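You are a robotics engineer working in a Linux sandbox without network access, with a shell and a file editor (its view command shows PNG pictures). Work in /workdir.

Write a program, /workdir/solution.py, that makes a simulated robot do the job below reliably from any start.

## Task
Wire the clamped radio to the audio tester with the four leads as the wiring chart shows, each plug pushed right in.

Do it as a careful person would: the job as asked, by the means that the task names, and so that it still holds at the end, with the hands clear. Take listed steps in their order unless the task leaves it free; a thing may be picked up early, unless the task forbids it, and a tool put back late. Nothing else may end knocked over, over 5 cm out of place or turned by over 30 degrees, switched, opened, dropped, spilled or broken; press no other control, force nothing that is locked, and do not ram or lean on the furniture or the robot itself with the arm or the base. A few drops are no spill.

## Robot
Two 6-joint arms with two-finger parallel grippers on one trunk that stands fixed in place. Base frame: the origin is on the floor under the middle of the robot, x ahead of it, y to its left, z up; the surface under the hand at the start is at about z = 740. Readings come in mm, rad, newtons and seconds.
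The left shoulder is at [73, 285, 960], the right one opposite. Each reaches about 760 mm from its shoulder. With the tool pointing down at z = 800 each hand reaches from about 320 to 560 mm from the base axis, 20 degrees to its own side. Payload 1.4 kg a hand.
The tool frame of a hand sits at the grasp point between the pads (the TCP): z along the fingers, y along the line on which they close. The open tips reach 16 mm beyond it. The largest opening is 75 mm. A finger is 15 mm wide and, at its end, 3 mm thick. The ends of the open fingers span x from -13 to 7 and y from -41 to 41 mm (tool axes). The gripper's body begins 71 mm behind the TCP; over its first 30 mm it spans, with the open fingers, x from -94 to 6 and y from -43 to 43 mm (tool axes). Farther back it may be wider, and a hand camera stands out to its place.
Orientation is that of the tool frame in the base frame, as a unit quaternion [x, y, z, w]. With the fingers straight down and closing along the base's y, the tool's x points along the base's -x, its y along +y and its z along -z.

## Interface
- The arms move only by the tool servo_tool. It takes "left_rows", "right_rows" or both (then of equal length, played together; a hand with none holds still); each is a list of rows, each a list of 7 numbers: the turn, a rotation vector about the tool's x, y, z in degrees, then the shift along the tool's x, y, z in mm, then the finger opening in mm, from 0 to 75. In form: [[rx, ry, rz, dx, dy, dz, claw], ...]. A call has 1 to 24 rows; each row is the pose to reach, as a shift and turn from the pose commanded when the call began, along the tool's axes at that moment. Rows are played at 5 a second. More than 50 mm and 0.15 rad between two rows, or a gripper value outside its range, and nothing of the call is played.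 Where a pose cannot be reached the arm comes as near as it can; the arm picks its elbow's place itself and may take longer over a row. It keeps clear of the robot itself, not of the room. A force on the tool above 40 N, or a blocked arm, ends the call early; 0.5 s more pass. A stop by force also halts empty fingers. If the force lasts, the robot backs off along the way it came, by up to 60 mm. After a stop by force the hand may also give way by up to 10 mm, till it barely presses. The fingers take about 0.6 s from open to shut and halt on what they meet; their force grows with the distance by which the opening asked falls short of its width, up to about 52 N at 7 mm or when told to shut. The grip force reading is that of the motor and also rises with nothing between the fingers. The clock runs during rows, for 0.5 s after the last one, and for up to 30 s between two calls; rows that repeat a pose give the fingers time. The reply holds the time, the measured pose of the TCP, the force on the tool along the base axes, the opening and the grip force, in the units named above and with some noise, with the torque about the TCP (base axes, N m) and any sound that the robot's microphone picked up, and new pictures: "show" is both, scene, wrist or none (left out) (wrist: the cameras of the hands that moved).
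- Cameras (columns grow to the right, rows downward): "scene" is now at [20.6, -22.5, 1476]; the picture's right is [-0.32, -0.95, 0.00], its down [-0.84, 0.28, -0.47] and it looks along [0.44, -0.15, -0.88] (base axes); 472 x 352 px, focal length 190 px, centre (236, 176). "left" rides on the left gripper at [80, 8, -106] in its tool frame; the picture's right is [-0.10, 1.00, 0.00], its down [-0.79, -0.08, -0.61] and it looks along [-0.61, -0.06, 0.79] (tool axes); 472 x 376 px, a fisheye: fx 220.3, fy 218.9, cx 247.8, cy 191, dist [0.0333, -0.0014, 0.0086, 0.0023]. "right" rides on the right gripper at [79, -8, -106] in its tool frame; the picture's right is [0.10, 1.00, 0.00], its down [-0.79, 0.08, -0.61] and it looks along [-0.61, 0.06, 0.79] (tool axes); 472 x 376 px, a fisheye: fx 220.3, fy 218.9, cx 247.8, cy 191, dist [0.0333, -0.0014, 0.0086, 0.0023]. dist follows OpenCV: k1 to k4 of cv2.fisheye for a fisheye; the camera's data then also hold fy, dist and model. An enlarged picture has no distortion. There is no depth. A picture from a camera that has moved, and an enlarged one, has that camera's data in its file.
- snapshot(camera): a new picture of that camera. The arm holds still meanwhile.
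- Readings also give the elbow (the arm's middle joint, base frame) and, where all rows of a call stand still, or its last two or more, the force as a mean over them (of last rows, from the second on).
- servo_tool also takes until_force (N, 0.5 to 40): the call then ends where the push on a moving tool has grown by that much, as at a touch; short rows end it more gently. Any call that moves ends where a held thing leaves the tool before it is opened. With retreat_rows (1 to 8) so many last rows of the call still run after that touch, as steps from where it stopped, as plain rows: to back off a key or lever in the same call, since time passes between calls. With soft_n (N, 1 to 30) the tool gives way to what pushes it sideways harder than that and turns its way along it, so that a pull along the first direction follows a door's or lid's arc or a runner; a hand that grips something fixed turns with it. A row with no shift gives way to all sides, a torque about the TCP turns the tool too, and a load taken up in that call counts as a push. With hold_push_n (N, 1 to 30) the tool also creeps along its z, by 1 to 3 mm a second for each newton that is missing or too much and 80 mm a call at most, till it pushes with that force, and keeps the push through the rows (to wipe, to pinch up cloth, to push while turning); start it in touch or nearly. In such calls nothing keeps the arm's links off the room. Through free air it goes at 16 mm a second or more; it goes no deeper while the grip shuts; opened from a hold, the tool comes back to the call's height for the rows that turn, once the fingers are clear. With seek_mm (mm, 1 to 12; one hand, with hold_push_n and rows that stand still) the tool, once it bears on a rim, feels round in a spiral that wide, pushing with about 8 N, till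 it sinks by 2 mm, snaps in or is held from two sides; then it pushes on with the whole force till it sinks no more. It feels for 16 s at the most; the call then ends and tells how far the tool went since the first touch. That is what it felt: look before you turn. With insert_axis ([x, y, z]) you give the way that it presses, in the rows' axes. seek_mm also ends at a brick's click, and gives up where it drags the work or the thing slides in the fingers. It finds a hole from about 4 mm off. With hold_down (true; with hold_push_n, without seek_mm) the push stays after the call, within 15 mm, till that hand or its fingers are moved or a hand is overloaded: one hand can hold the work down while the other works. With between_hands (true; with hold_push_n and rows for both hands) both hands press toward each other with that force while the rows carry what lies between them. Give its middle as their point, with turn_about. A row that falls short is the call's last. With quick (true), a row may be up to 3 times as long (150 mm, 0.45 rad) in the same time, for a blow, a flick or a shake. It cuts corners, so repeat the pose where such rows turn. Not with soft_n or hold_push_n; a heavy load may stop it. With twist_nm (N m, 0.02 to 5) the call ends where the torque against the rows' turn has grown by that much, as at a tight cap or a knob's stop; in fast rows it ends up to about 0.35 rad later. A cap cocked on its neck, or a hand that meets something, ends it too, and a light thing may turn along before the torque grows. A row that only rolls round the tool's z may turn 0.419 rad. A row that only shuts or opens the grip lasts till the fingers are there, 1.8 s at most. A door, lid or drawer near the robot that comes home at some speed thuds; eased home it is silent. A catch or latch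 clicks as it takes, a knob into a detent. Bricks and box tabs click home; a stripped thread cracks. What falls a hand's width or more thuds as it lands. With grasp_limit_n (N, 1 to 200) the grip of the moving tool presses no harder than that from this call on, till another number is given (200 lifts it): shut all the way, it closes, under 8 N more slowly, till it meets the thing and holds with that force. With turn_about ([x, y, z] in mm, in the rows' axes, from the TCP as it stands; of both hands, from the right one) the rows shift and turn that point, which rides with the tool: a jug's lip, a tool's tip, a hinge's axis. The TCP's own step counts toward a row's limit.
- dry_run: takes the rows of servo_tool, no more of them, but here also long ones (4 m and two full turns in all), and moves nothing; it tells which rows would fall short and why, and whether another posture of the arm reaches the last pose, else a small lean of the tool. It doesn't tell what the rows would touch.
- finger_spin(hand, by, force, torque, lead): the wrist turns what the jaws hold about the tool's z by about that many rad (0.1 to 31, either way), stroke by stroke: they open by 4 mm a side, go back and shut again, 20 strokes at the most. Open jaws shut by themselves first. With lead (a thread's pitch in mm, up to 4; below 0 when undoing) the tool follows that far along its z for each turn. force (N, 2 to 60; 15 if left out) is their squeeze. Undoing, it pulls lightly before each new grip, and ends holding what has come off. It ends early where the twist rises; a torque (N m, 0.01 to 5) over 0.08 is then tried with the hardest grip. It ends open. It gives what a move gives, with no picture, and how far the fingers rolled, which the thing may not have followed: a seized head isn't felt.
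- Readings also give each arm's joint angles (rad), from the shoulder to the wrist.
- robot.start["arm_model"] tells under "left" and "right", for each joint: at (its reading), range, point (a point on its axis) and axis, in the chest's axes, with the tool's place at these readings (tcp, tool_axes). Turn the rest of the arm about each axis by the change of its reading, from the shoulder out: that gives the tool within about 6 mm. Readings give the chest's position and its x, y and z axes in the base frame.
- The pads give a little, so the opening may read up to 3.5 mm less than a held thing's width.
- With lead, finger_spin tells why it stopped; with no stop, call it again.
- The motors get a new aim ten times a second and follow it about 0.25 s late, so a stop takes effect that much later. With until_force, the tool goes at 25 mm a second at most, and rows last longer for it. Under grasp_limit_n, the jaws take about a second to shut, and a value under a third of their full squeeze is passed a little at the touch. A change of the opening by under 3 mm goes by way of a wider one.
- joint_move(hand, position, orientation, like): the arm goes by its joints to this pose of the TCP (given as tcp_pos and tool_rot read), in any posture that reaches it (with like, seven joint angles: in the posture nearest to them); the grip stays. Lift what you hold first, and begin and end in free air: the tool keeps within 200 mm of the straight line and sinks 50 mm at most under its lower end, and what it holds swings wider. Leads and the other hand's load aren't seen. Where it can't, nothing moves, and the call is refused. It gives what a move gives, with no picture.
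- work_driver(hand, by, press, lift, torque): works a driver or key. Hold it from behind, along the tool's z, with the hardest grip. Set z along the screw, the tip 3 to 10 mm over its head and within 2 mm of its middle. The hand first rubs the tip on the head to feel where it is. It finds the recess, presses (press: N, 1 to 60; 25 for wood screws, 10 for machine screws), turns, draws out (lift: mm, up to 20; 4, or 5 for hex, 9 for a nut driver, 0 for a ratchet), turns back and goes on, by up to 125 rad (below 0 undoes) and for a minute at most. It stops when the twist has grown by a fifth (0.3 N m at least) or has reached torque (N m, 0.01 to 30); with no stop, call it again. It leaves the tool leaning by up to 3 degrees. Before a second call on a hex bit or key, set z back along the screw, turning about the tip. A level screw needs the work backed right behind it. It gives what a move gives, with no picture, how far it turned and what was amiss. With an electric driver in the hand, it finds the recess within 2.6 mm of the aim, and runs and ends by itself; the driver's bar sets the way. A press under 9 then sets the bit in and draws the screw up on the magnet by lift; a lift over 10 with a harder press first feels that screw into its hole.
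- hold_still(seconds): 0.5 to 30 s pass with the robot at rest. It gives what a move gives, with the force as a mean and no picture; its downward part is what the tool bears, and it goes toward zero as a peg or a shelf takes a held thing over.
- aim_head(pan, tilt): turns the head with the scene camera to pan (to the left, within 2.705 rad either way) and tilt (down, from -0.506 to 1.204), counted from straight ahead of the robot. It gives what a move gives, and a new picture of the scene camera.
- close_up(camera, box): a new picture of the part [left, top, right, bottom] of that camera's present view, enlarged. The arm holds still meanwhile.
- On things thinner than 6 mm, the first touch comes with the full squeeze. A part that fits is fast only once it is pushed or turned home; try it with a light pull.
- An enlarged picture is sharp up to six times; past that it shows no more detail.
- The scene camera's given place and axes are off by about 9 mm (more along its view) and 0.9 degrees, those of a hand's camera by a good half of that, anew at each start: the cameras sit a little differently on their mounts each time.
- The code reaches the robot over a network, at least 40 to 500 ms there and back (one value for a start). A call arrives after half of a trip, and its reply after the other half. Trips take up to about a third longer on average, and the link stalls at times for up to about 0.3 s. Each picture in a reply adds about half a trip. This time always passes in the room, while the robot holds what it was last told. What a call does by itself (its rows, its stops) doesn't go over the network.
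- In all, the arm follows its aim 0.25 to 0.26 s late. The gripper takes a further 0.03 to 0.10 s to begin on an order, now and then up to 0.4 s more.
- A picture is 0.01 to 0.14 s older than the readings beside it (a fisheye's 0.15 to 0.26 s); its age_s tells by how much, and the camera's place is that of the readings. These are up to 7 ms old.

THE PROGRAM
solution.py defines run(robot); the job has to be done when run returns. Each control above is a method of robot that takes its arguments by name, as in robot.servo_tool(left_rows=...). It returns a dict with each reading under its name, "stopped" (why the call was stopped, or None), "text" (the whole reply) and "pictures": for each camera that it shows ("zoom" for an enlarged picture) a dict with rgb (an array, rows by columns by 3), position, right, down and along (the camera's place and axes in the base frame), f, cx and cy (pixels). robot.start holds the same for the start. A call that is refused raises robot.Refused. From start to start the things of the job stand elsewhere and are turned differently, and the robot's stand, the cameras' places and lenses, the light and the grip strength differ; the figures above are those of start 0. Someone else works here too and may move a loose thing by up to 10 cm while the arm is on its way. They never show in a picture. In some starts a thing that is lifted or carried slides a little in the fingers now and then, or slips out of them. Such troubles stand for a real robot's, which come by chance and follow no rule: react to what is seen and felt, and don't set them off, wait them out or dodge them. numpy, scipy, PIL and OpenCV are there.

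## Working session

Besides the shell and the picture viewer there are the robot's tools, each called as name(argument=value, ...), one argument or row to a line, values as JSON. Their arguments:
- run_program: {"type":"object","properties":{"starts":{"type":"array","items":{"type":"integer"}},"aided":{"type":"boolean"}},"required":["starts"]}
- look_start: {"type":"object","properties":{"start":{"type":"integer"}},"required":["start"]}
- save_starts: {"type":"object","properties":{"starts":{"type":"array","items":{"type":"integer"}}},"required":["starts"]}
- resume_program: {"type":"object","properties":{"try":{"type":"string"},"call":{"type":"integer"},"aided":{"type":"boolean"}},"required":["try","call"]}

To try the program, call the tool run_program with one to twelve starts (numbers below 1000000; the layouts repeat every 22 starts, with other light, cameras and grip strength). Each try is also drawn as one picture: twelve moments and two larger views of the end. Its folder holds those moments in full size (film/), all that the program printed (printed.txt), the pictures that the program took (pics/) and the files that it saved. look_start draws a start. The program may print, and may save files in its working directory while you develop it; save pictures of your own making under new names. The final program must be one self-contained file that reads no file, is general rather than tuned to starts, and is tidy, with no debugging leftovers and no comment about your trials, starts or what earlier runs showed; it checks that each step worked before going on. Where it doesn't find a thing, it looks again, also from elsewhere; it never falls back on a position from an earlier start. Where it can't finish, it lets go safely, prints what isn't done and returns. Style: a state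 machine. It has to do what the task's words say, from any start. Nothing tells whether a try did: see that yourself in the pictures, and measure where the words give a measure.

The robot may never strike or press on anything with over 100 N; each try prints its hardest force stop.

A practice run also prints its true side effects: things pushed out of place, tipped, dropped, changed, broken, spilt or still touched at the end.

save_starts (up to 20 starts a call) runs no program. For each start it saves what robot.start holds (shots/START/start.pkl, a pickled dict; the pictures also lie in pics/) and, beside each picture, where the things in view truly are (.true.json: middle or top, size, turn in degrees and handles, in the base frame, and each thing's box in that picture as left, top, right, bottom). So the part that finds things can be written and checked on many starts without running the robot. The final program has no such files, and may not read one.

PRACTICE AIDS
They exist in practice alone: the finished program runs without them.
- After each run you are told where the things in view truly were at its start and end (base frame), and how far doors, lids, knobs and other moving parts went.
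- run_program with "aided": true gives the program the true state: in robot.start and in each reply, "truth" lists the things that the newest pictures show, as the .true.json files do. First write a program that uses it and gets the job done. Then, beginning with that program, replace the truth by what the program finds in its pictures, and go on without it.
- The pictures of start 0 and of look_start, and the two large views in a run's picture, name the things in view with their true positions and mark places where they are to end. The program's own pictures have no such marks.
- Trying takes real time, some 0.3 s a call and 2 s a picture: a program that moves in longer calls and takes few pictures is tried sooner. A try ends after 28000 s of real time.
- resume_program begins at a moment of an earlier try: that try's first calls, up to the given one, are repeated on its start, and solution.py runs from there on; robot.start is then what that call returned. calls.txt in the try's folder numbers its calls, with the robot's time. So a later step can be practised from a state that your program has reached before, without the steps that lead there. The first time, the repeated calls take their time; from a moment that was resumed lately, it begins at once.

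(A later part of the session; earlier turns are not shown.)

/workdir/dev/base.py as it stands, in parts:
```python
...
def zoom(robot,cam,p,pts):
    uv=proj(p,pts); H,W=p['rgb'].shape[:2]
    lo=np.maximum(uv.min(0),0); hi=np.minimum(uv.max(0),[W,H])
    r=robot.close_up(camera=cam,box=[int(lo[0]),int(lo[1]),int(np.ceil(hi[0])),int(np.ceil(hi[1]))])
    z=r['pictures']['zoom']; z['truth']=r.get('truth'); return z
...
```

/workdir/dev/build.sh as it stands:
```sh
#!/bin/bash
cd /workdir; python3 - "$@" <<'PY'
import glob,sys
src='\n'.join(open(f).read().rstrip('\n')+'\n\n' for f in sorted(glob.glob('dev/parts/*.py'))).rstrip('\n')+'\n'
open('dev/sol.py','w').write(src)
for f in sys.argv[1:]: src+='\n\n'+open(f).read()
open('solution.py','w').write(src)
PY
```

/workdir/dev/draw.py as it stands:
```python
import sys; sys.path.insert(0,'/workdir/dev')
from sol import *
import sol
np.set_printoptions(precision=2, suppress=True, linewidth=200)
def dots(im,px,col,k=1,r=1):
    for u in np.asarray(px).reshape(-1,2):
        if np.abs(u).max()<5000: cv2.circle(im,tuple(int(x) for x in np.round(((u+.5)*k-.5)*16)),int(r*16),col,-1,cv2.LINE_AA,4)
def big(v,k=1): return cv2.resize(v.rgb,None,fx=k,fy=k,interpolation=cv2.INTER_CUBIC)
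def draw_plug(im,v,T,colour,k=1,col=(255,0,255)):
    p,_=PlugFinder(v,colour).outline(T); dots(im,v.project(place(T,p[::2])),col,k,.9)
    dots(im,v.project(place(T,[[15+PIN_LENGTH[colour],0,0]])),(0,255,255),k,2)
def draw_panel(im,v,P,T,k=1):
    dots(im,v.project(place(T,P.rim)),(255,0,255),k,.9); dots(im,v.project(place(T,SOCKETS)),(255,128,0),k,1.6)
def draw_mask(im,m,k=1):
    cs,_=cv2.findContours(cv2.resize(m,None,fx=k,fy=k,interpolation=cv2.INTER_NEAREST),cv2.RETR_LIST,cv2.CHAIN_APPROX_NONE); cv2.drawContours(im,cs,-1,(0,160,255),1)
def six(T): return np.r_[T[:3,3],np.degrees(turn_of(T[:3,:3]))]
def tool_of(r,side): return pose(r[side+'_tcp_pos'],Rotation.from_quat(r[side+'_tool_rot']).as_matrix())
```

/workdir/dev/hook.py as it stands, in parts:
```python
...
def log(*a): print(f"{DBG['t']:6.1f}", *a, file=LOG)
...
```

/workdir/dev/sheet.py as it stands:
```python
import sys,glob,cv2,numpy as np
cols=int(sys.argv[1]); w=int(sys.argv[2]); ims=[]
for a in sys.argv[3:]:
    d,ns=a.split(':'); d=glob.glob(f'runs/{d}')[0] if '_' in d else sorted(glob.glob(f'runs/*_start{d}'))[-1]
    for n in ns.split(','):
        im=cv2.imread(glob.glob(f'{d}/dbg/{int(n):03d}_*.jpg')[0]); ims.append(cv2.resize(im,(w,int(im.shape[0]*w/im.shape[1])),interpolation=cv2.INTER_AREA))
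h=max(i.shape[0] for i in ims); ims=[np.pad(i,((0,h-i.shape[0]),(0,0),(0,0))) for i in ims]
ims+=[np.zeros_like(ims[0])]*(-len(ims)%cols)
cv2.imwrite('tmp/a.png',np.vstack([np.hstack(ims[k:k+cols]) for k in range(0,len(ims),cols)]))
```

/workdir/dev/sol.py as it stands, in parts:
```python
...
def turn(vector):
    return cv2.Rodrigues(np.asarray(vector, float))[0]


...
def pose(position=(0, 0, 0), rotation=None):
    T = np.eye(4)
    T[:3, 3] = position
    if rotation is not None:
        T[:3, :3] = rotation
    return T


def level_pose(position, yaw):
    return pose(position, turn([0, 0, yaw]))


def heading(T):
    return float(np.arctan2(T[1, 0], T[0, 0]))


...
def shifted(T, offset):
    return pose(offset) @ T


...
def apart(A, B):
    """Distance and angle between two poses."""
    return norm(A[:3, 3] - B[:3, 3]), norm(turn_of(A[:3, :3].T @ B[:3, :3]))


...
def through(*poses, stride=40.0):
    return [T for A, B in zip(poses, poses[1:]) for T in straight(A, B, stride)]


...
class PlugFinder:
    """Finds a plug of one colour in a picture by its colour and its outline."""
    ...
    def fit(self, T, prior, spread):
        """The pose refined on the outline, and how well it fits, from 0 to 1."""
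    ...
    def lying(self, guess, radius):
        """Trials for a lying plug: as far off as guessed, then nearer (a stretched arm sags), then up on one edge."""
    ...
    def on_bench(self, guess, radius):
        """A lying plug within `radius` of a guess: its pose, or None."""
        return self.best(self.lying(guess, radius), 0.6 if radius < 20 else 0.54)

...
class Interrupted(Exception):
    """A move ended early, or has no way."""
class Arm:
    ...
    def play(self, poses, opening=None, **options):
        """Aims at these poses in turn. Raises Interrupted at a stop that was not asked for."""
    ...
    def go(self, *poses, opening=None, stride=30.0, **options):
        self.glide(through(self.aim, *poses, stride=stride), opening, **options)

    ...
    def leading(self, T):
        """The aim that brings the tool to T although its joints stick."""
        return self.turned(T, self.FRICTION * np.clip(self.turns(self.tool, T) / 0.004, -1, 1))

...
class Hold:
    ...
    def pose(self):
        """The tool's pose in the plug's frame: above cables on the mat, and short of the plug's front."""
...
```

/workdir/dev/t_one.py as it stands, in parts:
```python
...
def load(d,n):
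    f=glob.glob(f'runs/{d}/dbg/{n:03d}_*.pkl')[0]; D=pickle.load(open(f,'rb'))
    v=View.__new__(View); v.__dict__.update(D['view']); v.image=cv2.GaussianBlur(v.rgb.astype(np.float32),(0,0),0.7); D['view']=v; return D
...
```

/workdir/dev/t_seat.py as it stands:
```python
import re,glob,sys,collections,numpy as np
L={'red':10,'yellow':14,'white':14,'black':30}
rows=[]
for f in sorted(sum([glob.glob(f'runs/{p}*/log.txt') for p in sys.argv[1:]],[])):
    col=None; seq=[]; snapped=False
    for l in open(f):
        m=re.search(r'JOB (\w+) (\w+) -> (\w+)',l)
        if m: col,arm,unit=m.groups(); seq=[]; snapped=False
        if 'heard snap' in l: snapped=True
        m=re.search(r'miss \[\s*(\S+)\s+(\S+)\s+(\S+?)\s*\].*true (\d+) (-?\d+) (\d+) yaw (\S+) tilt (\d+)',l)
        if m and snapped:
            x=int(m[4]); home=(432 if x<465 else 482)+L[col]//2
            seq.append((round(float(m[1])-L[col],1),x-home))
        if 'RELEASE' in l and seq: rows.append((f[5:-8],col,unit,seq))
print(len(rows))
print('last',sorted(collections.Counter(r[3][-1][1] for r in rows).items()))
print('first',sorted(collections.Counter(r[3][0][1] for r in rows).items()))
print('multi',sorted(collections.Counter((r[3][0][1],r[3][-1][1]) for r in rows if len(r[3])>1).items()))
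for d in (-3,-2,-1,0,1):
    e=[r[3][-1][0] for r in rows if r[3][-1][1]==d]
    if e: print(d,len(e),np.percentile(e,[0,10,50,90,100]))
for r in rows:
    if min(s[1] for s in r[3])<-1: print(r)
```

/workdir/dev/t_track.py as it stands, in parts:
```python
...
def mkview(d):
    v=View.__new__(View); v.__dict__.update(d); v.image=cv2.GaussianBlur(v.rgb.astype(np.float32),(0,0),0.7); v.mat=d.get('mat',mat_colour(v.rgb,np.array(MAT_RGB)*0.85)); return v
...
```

```bash
cd /workdir; for s in 308 309 314; do bash dev/brief.sh 030_start$s | cut -c1-190; done; python3 dev/t_seat.py 030 | head -4; ls runs/030_start314/film; grep -B5 "!! grasp" runs/030_start3{08,14}/log.txt -h | grep -v sway | cut -c1-170
```

```text
== 030_start308
~
23.0 [4] white right -> radio lean 30 roll 0 at [361.7 -85.7] 78 |bb~~~b h...E.P*.. OK
96.1 [15] white right -> tester lean 25 roll 0 at [ 259.7 -328.7] -96 |bb~~b h...E.P*.. OK
159.9 [26] yellow right -> tester lean 25 roll 0 at [ 316.7 -441.2] -90 |b~~~bb h...E.P*.. OK
226.4 [37] yellow right -> radio lean 35 roll 0 at [330.2  -3.2] 66 |b~bb h...E.P*.~. OK
290.0 [48] red right -> tester lean 35 roll 0 at [ 297.2 -550.7] -84 |~b~~~bb h...E.P*.. OK
360.5 [59] red right -> radio lean 35 roll 0 at [244.7 -40.7] 90 |~~bb~~~b h...E.P*~.. OK
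440.9 [70] black left -> radio lean 30 roll 0 at [519.2 146.8] 24 |bbbb h...~.E.P.*.. OK
516.7 [85] black left -> tester RELAY lean 35 roll -21 spot [ 383.7 -182.2] 0 at [544.7  94.3] 18 |b~~bbb shut 17.5 11.3 laid
572.7 [90] black right -> tester lean 35 roll 7 at [ 391.7 -163.7] -12 |bBbb [stop] !!grasp stopped in row 3 (right hand): the force on the t
603.0 [95] black right -> tester lean 25 roll 7 at [ 391.7 -162.2] -12 |bb [stop] !!grasp stopped in row 2 (right hand): the force on the t
629.1 [98] tug black right [291.1 -73.2] by [ 19.1 108.3] |~~~ shut 3.1 6.7
680.0 [100] black right -> tester lean 25 roll 0 at [ 349.7 -124.7] -60 |bb~b h...E.P*.. OK y1.0 w1.0 b1.0 b1.0 r1.0 y1.0 r1.0 w1.0
740.0 END seated 8 rounds 15 calls 415 pics 176 real 1397 cpu 150
== 030_start309
18.7 [4] white right -> tester lean 20 roll 7 at [ 402.1 -203.9] -90 |bbb h..~..E.P.< h...E.P.< h~...E.P*.. OK
105.8 [28] white right -> radio lean 35 roll 0 at [385.6 105.1] 54 |bbb h.....E.P.*.. OK
162.6 [42] yellow right -> tester lean 25 roll 0 at [ 342.1 -299.9] -96 |bbb h....E.P*.. OK
215.3 [54] yellow right -> radio lean 35 roll 0 at [324.1 126.1] 90 |~~~b~~~b~~b h.....E.P.*.. OK
298.5 [68] red right -> tester lean 25 roll 0 at [ 342.1 -392.9] -78 |bb~b h...E.P*.. OK
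351.4 [79] red right -> radio lean 30 roll 0 at [277.6 124.6] 108 |b~~b~~~b h....E.P*.. OK
422.1 [91] black left -> radio lean 35 roll 0 at [418.6 214.6] -30 |bbb h.....E.< h...E.< h...E.< !!back_off the plug does not go in [note] [note]
503.0 [113] black left -> radio lean 35 roll 7 at [444.1 271.6] -30 |bb~~~b h...E.P.*~.. OK
570.9 [125] black right -> tester lean 20 roll 0 at [331.6 106.6] 36 |bbb h....E.P*.. OK r1.0 r1.0 w1.0 w1.0 b1.0 b1.0 y1.0 y1.0
623.1 END seated 8 rounds 11 calls 429 pics 188 real 1294 cpu 134
== 030_start314
17.9 [4] white right -> tester lean 25 roll 0 at [ 386.6 -276.7] -78 |bb~~b h...E.P.* [stop].. OK
77.4 [16] yellow right -> tester lean 30 roll 0 at [ 404.6 -474.7] -78 |bbb h...E.P*.. OK
124.9 [27] yellow right -> radio lean 25 roll 0 at [319.1 -39.7] 114 |bbb h...E.P*.. OK
176.8 [38] white right -> radio lean 30 roll 0 at [316.1  72.8] 102 |bbb h...E.P*.. OK
230.4 [49] red right -> radio lean 20 roll -21 at [419.6  56.3] 90 |~bbb~b shut 17.5 12.8 h...E.P*.. OK
287.6 [61] red right -> tester lean 35 roll 14 at [ 431.6 -363.7] -66 |bbb h...E.P*.. OK
337.6 [72] tug black left [401.3 123.7] by [-84.3  70.7] | shut 3.4 3.7
380.5 [76] black left -> radio lean 35 roll 0 at [535.1 182.3] 24 |b~~bb h.......E.< h~~~.....E.P*.. OK
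466.3 [98] black left -> tester RELAY lean 10 roll -21 spot [342.1 144.8] 34 at [472.1 125.3] 30 |b~b [stop] !!grasp stopped in row 2 (left hand): the force on the to
494.9 [101] black left -> tester RELAY lean 0 roll -14 spot [342.1 144.8] 34 at [473.6 123.8] 36 |bbb laid
532.9 [105] black right -> tester lean 35 roll 0 at [340.1 138.8] 66 |bbb h...E.P*.. OK r1.0 w1.0 w1.0 b1.0 b1.0 y1.0 y1.0 r1.0
586.4 END seated 8 rounds 13 calls 381 pics 161 real 1194 cpu 148
96
last [(-1, 10), (0, 86)]
first [(-1, 28), (0, 68)]
multi [((-1, -1), 10), ((-1, 0), 18), ((0, 0), 68)]
00_0s.png
01_35s.png
02_59s.png
03_77s.png
04_109s.png
05_148s.png
06_203s.png
07_260s.png
08_335s.png
09_397s.png
10_491s.png
11_588s.png
 586.9   [91] bench  q 0.73 0.79 at [ 392.1 -160.8  740.6] -13 rel [  2.5   3.7 -68.8   0.1   2.2  -0.8]  true 402 -165 748 yaw -13 tilt 81
 590.0   [92] bench NONE q 0.65 0.76 at [ 384.9 -158.9  740.3] -6 rel [ -5.9   3.9 -16.3   0.8   2.8   6.1]  true 402 -165 748 yaw -13 tilt 81
 592.0   [93] bench  q 0.73 0.81 at [ 404.9 -162.8  736.6] -5 rel [15.1  3.5 -3.7  1.5  1.7  6.9]  true 402 -165 748 yaw -13 tilt 81
 594.2   [94] bench  q 0.81 0.87 at [ 407.5 -164.9  737.4] -13 rel [  2.3  -2.8 -17.4   0.3   3.4  -0.5]  true 402 -165 748 yaw -13 tilt 81
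 596.4   stopped in row 3 (right hand): the force on the tool passed its limit at 40
 596.4 !! grasp Interrupted stopped in row 3 (right hand): the force on the tool passed its limit at 40 N (the readings are from after the stop); the commanded pose is no
 596.4 RECOVER
 603.0 [95] JOB black right -> tester cost 52.6 lean 25 roll 7 at [ 391.7 -162.2] -12 true 402 -164 748 yaw -13 tilt 81
 617.3   [96] bench  q 0.70 0.75 at [ 392.8 -159.6  740.3] -13 rel [ -3.7  -1.3 -72.1  -0.5   2.3  -1.2]  true 402 -164 748 yaw -13 tilt 81
 620.5   [97] bench  q 0.76 0.84 at [ 398.2 -160.9  741.5] -14 rel [  6.5   1.5 -15.   -0.1   4.3  -1.4]  true 402 -164 748 yaw -13 tilt 81
 622.8   stopped in row 2 (right hand): the force on the tool passed its limit at 40
 622.8 !! grasp Interrupted stopped in row 2 (right hand): the force on the tool passed its limit at 40 N (the readings are from after the stop); the commanded pose is no
--
 466.3 [98] JOB black left -> tester RELAY cost 54.7 lean 10 roll -21 spot [342.1 144.8] 34 at [472.1 125.3] 30 true 482 135 747 yaw 31 tilt 90
 482.3   [99] bench  q 0.76 0.83 at [476.4 124.9 746.5] 33 rel [  2.2   2.2 -67.4  -1.9  -0.3   3.5]  true 482 135 747 yaw 31 tilt 90
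 486.9   [100] bench  q 0.81 0.81 at [476.4 124.5 746.5] 34 rel [ -0.6   2.7 -20.5  -2.4   0.    0.9]  true 482 135 747 yaw 31 tilt 90
 488.4   stopped in row 2 (left hand): the force on the tool passed its limit at 40 
 488.4 !! grasp Interrupted stopped in row 2 (left hand): the force on the tool passed its limit at 40 N (the readings are from after the stop); the commanded pose is now
```

View /workdir/runs/030_start314/film.png

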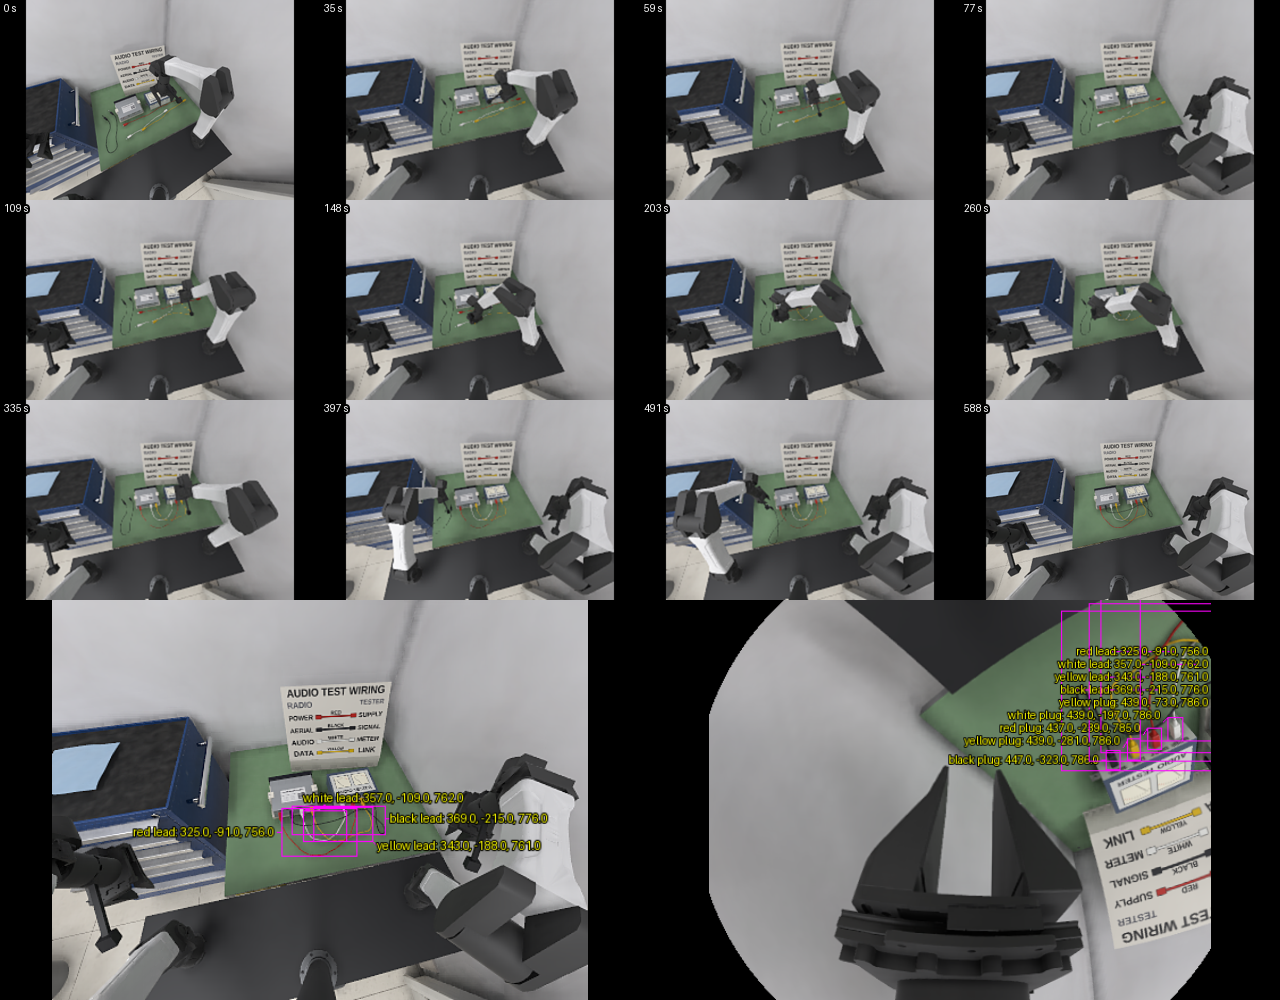

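```bash
cd /workdir; python3 dev/sheet.py 4 340 308:90,92,94,97 314:98,99,100; python3 - <<'EOF'
import cv2,glob,numpy as np
a=cv2.imread('tmp/a.png'); fs=sorted(glob.glob('runs/030_start314/pics/*zoom.png'))[-8:]
ims=[cv2.resize(cv2.imread(f),(340,340)) for f in fs[4:6]]
a[340:680,1020:1360]=np.vstack([cv2.resize(i,(340,170)) for i in ims]); cv2.imwrite('tmp/a.png',a)
EOF
grep -n "594\.\|596\.\|620\.\|622\." runs/030_start308/calls.txt
```

```text
334:334 594.2 s servo_tool
335:335 594.5 s close_up
336:336 596.4 s servo_tool
346:346 620.5 s servo_tool
347:347 620.8 s close_up
348:348 622.8 s servo_tool
```

View /workdir/tmp/a.png

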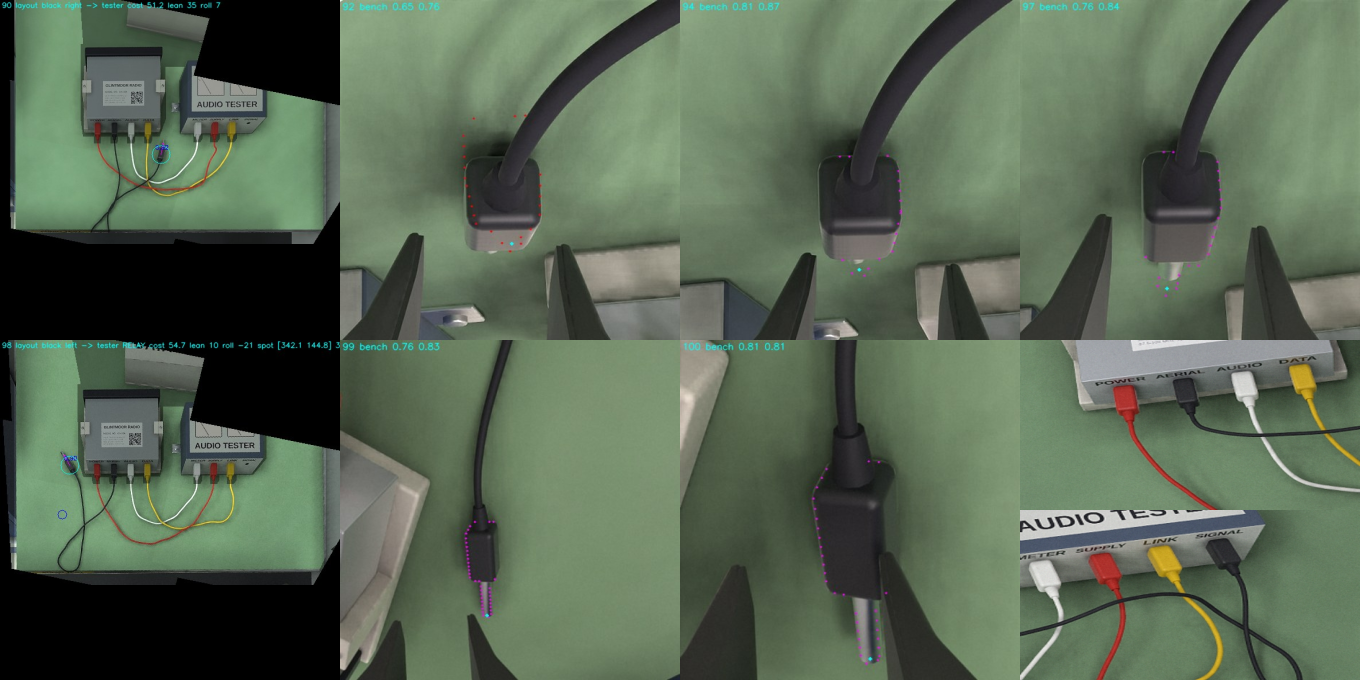

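```bash
cd /workdir; cat > /tmp/t5.py <<'EOF'
import sys; sys.path.insert(0,'/workdir/dev')
from t_track import *
np.set_printoptions(precision=1,suppress=True,linewidth=200)
import re
for run in sorted(sum([glob.glob(f'runs/{p}*') for p in sys.argv[1:]],[])):
    L={int(m[1]):m[2] for m in re.finditer(r'\[(\d+)\] bench .*true (.*)',open(run+'/log.txt').read())}
    for f in sorted(glob.glob(f'{run}/dbg/*_bench.pkl')):
        d=pickle.load(open(f,'rb')); n=int(os.path.basename(f)[:3])
        if d['colour']!='black' or n not in L: continue
        tilt=int(L[n].split()[-1])
        F=PlugFinder(mkview(d['view']),'black'); tr=F.lying(d['guess'],*d['args']); t0=next(tr); T0,q0=F.fit(*t0)
        if q0>0.8 and abs(tilt-90)<4: continue
        sure=d['args'][0]<20
        G=d['guess']@pose(rotation=turn([0,0.16,0])); tr=F.lying(G,*d['args']); t1=next(tr); T1,q1=F.fit(*t1)
        X=t0[0]@pose(rotation=turn([0,0.16,0])); T2,q2=F.fit(X,X,t0[2])
        if abs(tilt-90)>3 or max(q1,q2)>q0+0.06: print(run[5:],n,'tilt',tilt,'%.2f %.2f %.2f'%(q0,q1,q2),T0[:3,3],T1[:3,3],T2[:3,3],np.degrees([-T[2,0] for T in (T0,T1,T2)]))
EOF
(python3 /tmp/t5.py 030 > /tmp/o1 & python3 /tmp/t5.py 029 > /tmp/o2; wait); cat /tmp/o1 /tmp/o2
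```

```text
030_start308 91 tilt 81 0.70 0.77 0.78 [ 392.1 -160.8  740.6] [ 392.4 -160.9  741.7] [ 392.2 -160.9  741.9] [2.3 9.5 9.8]
030_start308 92 tilt 81 0.58 0.72 0.70 [ 394.  -160.9  737. ] [ 391.6 -161.3  739.6] [ 384.5 -158.8  741.7] [ 3.  14.   9.7]
030_start308 93 tilt 81 0.64 0.88 0.89 [ 397.2 -162.5  739.2] [ 391.6 -161.1  742.1] [ 396.8 -161.2  741.3] [ 4.9 11.3 13.5]
030_start308 94 tilt 81 0.81 0.53 0.77 [ 407.5 -164.9  737.4] [ 402.6 -167.3  734.4] [ 410.8 -165.5  737.5] [ 3.4 11.  10.5]
030_start308 96 tilt 81 0.67 0.82 0.83 [ 392.8 -159.6  740.3] [ 392.2 -159.5  742.2] [ 392.5 -159.6  741.9] [1.7 9.8 9.7]
030_start308 97 tilt 81 0.73 0.89 0.85 [ 398.2 -160.9  741.5] [ 393.  -160.2  744.3] [ 396.3 -160.4  742.1] [ 4.1 10.2  9.4]
030_start308 101 tilt 79 0.64 0.73 0.76 [ 348.2 -131.1  739.6] [ 346.5 -127.6  744.5] [ 346.5 -127.6  744.5] [ 4.4 11.9 11.8]
030_start308 102 tilt 79 0.70 0.70 0.88 [ 347.1 -124.8  746.9] [ 348.1 -126.8  747.8] [ 348.3 -127.1  746.8] [ 5.  13.3 12.3]
030_start308 103 tilt 82 0.82 0.81 0.86 [ 349.3 -123.5  745.8] [ 347.8 -121.2  747.7] [ 346.1 -118.7  749.4] [ 8.9 12.4 13. ]
030_start314 106 tilt 89 0.64 0.81 0.69 [339.7 138.3 749.3] [340.9 143.9 744.3] [339.5 137.2 751.4] [ 3.2  5.  10.2]
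030_start315 102 tilt 90 0.73 0.85 0.60 [556.6  57.2 744.6] [566.2  60.8 739.6] [545.8  53.1 755.2] [0.4 3.4 9.1]
030_start317 92 tilt 90 0.60 0.68 0.54 [488.5 254.1 753.2] [504.1 256.6 744.2] [493.1 254.5 747.5] [-2.  10.   9.2]
029_start170 86 tilt 90 0.61 0.60 0.77 [468.2 145.  749.7] [462.1 141.3 756.4] [472.9 147.4 746.9] [2.3 7.9 8.8]
029_start300 97 tilt 90 0.69 0.85 0.54 [539.3 179.6 743.6] [547.3 180.9 741.5] [538.8 179.  744. ] [-4.2  4.9  5.9]
029_start302 83 tilt 90 0.63 0.79 0.64 [425.9 106.4 753.1] [435.7 109.3 748.7] [421.  103.1 753.1] [-1.5  6.   8.1]
029_start302 84 tilt 90 0.59 0.71 0.54 [427.  106.8 748.3] [434.2 106.8 747.1] [421.7 103.7 740.8] [-0.7  9.4  9.4]
029_start306 97 tilt 86 0.74 0.61 0.57 [429.7 -83.3 750.8] [444.  -82.8 742.4] [428.9 -84.1 750.2] [-0.1  8.9  8.5]
029_start306 98 tilt 86 0.87 0.74 0.75 [427.6 -83.  752. ] [428.7 -82.5 749.7] [426.5 -82.8 751. ] [0.1 8.8 9.3]
029_start306 99 tilt 86 0.90 0.69 0.69 [425.3 -80.4 752.8] [427.6 -80.3 753.9] [428.9 -80.2 753.5] [0.3 9.1 8.8]
029_start307 91 tilt 90 0.57 0.63 0.65 [608.6  97.4 748.1] [610.   96.7 748.3] [601.5  99.6 754.6] [1.  9.3 8.3]
029_start311 98 tilt 81 0.66 0.70 0.69 [385.7 -56.9 750.6] [389.5 -58.2 749.3] [387.  -57.8 751.7] [-2.7  7.5  9.5]
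029_start311 99 tilt 81 0.73 0.69 0.60 [400.7 -64.6 743. ] [399.1 -63.6 742.3] [405.6 -65.  738.3] [ 0.2 10.2  9. ]
029_start311 100 tilt 81 0.69 0.63 0.65 [400.4 -66.6 742.8] [399.7 -67.5 744.3] [401.  -68.  743.7] [0.9 8.3 7.5]
029_start311 101 tilt 81 0.69 0.64 0.75 [400.8 -66.4 743.2] [403.9 -66.2 744.3] [398.  -65.4 743.6] [ 1.  10.9  8.9]
```

```bash
cd /workdir; cp -r dev/parts dev/parts_030; cat > /tmp/e5.py <<'EOF'
import sys; sys.path.insert(0,'dev'); from sub import sub
sub('40_plug',
('''        """Trials for a lying plug: as far off as guessed, then nearer (a stretched arm sags), then up on one edge."""''',
 '''        """Trials for a lying plug: as guessed, tipped onto a long pin, nearer (a stretched arm sags), up on one edge."""'''),
('''        yield first, guess if sure else first, spread
''','''        yield first, guess if sure else first, spread
        if self.colour == "black":
            T = level_pose(first[:3, 3], heading(first)) @ pose(rotation=turn([0, 0.17, 0]))
            yield T, T, spread
'''))
sub('50_arm',
('''        """Aims at these poses in turn. Raises Interrupted at a stop that was not asked for."""''',
 '''        """Aims at these poses in turn, and tells whether it got through. A stop not asked for raises Interrupted."""'''),
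('''            self.unsure |= bool(reply["stopped"])
            if reply["stopped"] and "until_force" not in options:
                raise Interrupted(reply["stopped"])
''','''            if reply["stopped"]:
                self.unsure = True
                if "until_force" not in options:
                    raise Interrupted(reply["stopped"])
                return False
        return True
'''),
('''        self.play(poses, opening, **options)
        for A, B in list''','''        if not self.play(poses, opening, **options):
            return
        for A, B in list'''))
sub('70_machine',
('''            arm.go(arm.leading(shifted(level_pose(plug[:3, 3], yaw) @ hold, [0, 0, height])), stride=12)
''','''            target = arm.leading(shifted(level_pose(plug[:3, 3], yaw) @ hold, [0, 0, height]))
            arm.go(target, stride=12) if height else arm.go(target, stride=5, until_force=18)
'''))
sub('70_machine',
('''            arm.go(target, stride=12) if height else arm.go(target, stride=5, until_force=18)
''','''            if height:
                arm.go(target, stride=12)
            else:
                arm.go(target, stride=5, until_force=18)
'''))
EOF
python3 /tmp/e5.py; bash dev/build.sh dev/hook.py; cat > /tmp/t6.py <<'EOF'
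import sys; sys.path.insert(0,'/workdir/dev')
from t_track import *
np.set_printoptions(precision=1,suppress=True,linewidth=200)
import re
tot=0
for run in sorted(sum([glob.glob(f'runs/{p}*') for p in sys.argv[1:]],[])):
    L={int(m[1]):m[2] for m in re.finditer(r'\[(\d+)\] bench .*true (.*)',open(run+'/log.txt').read())}
    for f in sorted(glob.glob(f'{run}/dbg/*_bench.pkl')):
        d=pickle.load(open(f,'rb')); n=int(os.path.basename(f)[:3])
        if d['colour']!='black' or n not in L: continue
        T=PlugFinder(mkview(d['view']),'black').on_bench(d['guess'],*d['args']); O=d['T']; tot+=1
        if (T is None)!=(O is None) or T is not None and apart(T,O)[0]>0.5:
            print(run[5:],n,L[n],'new',None if T is None else np.r_[T[:3,3],np.degrees(-T[2,0])],'old',None if O is None else np.r_[O[:3,3],np.degrees(-O[2,0])])
print(tot)
EOF
(python3 /tmp/t6.py 030 024 > /tmp/o1 & python3 /tmp/t6.py 029 025 > /tmp/o2; wait); cat /tmp/o1 /tmp/o2
```

```text
024_start139 73 556 127 747 yaw 17 tilt 90 new [539.9 129.4 744.1   8. ] old [544.2 131.5 738.3   1.5]
030_start308 91 402 -165 748 yaw -13 tilt 81 new [ 390.9 -160.8  743.    11. ] old [ 392.1 -160.8  740.6    2.3]
030_start308 92 402 -165 748 yaw -13 tilt 81 new [ 384.1 -159.2  741.7    9.3] old None
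030_start308 96 402 -164 748 yaw -13 tilt 81 new [ 392.4 -159.6  742.     9.7] old [ 392.8 -159.6  740.3    1.7]
030_start308 97 402 -164 748 yaw -13 tilt 81 new [ 396.3 -160.5  742.1    9.4] old [ 398.2 -160.9  741.5    4.1]
030_start308 101 355 -134 749 yaw -60 tilt 79 new [ 346.2 -127.1  745.1   12.2] old [ 348.2 -131.1  739.6    4.4]
030_start308 102 355 -134 749 yaw -60 tilt 79 new [ 348.5 -127.5  746.3   11.8] old [ 347.1 -124.8  746.9    5. ]
030_start310 85 514 170 747 yaw -23 tilt 90 new [512.9 165.4 752.1   9. ] old [509.3 167.3 752.7  -3.7]
030_start314 106 344 155 748 yaw 68 tilt 89 new [338.4 133.8 755.1  14.1] old [341.5 145.4 742.6   2.5]
234
025_start163 120 360 77 749 yaw -49 tilt 90 new [344.4  72.1 757.   10.5] old [342.9  77.6 766.9  -4.2]
025_start168 107 525 240 747 yaw 0 tilt 90 new [508.6 245.  744.8   6.2] old [514.7 244.5 738.9  -0.1]
025_start174 92 481 270 747 yaw -29 tilt 90 new [466.3 273.2 736.4   5.6] old [461.7 276.9 741.6   2.6]
029_start307 91 617 95 747 yaw -20 tilt 90 new [599.2 100.3 756.6   9.9] old [608.6  97.4 748.1   1. ]
029_start311 100 399 -73 748 yaw -18 tilt 81 new [387.5 -62.3 749.8   8. ] old [400.4 -66.6 742.8   0.9]
029_start311 101 399 -73 748 yaw -18 tilt 81 new [401.4 -66.6 744.9  10.3] old [400.8 -66.4 743.2   1. ]
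259
```

```bash
cd /workdir; cp dev/parts_030/40_plug.py dev/parts/40_plug.py; bash dev/build.sh dev/hook.py; python3 -m pyflakes dev/sol.py 2>/dev/null; python3 -c "import ast;ast.parse(open('solution.py').read())"
```

```text
(no output)
```

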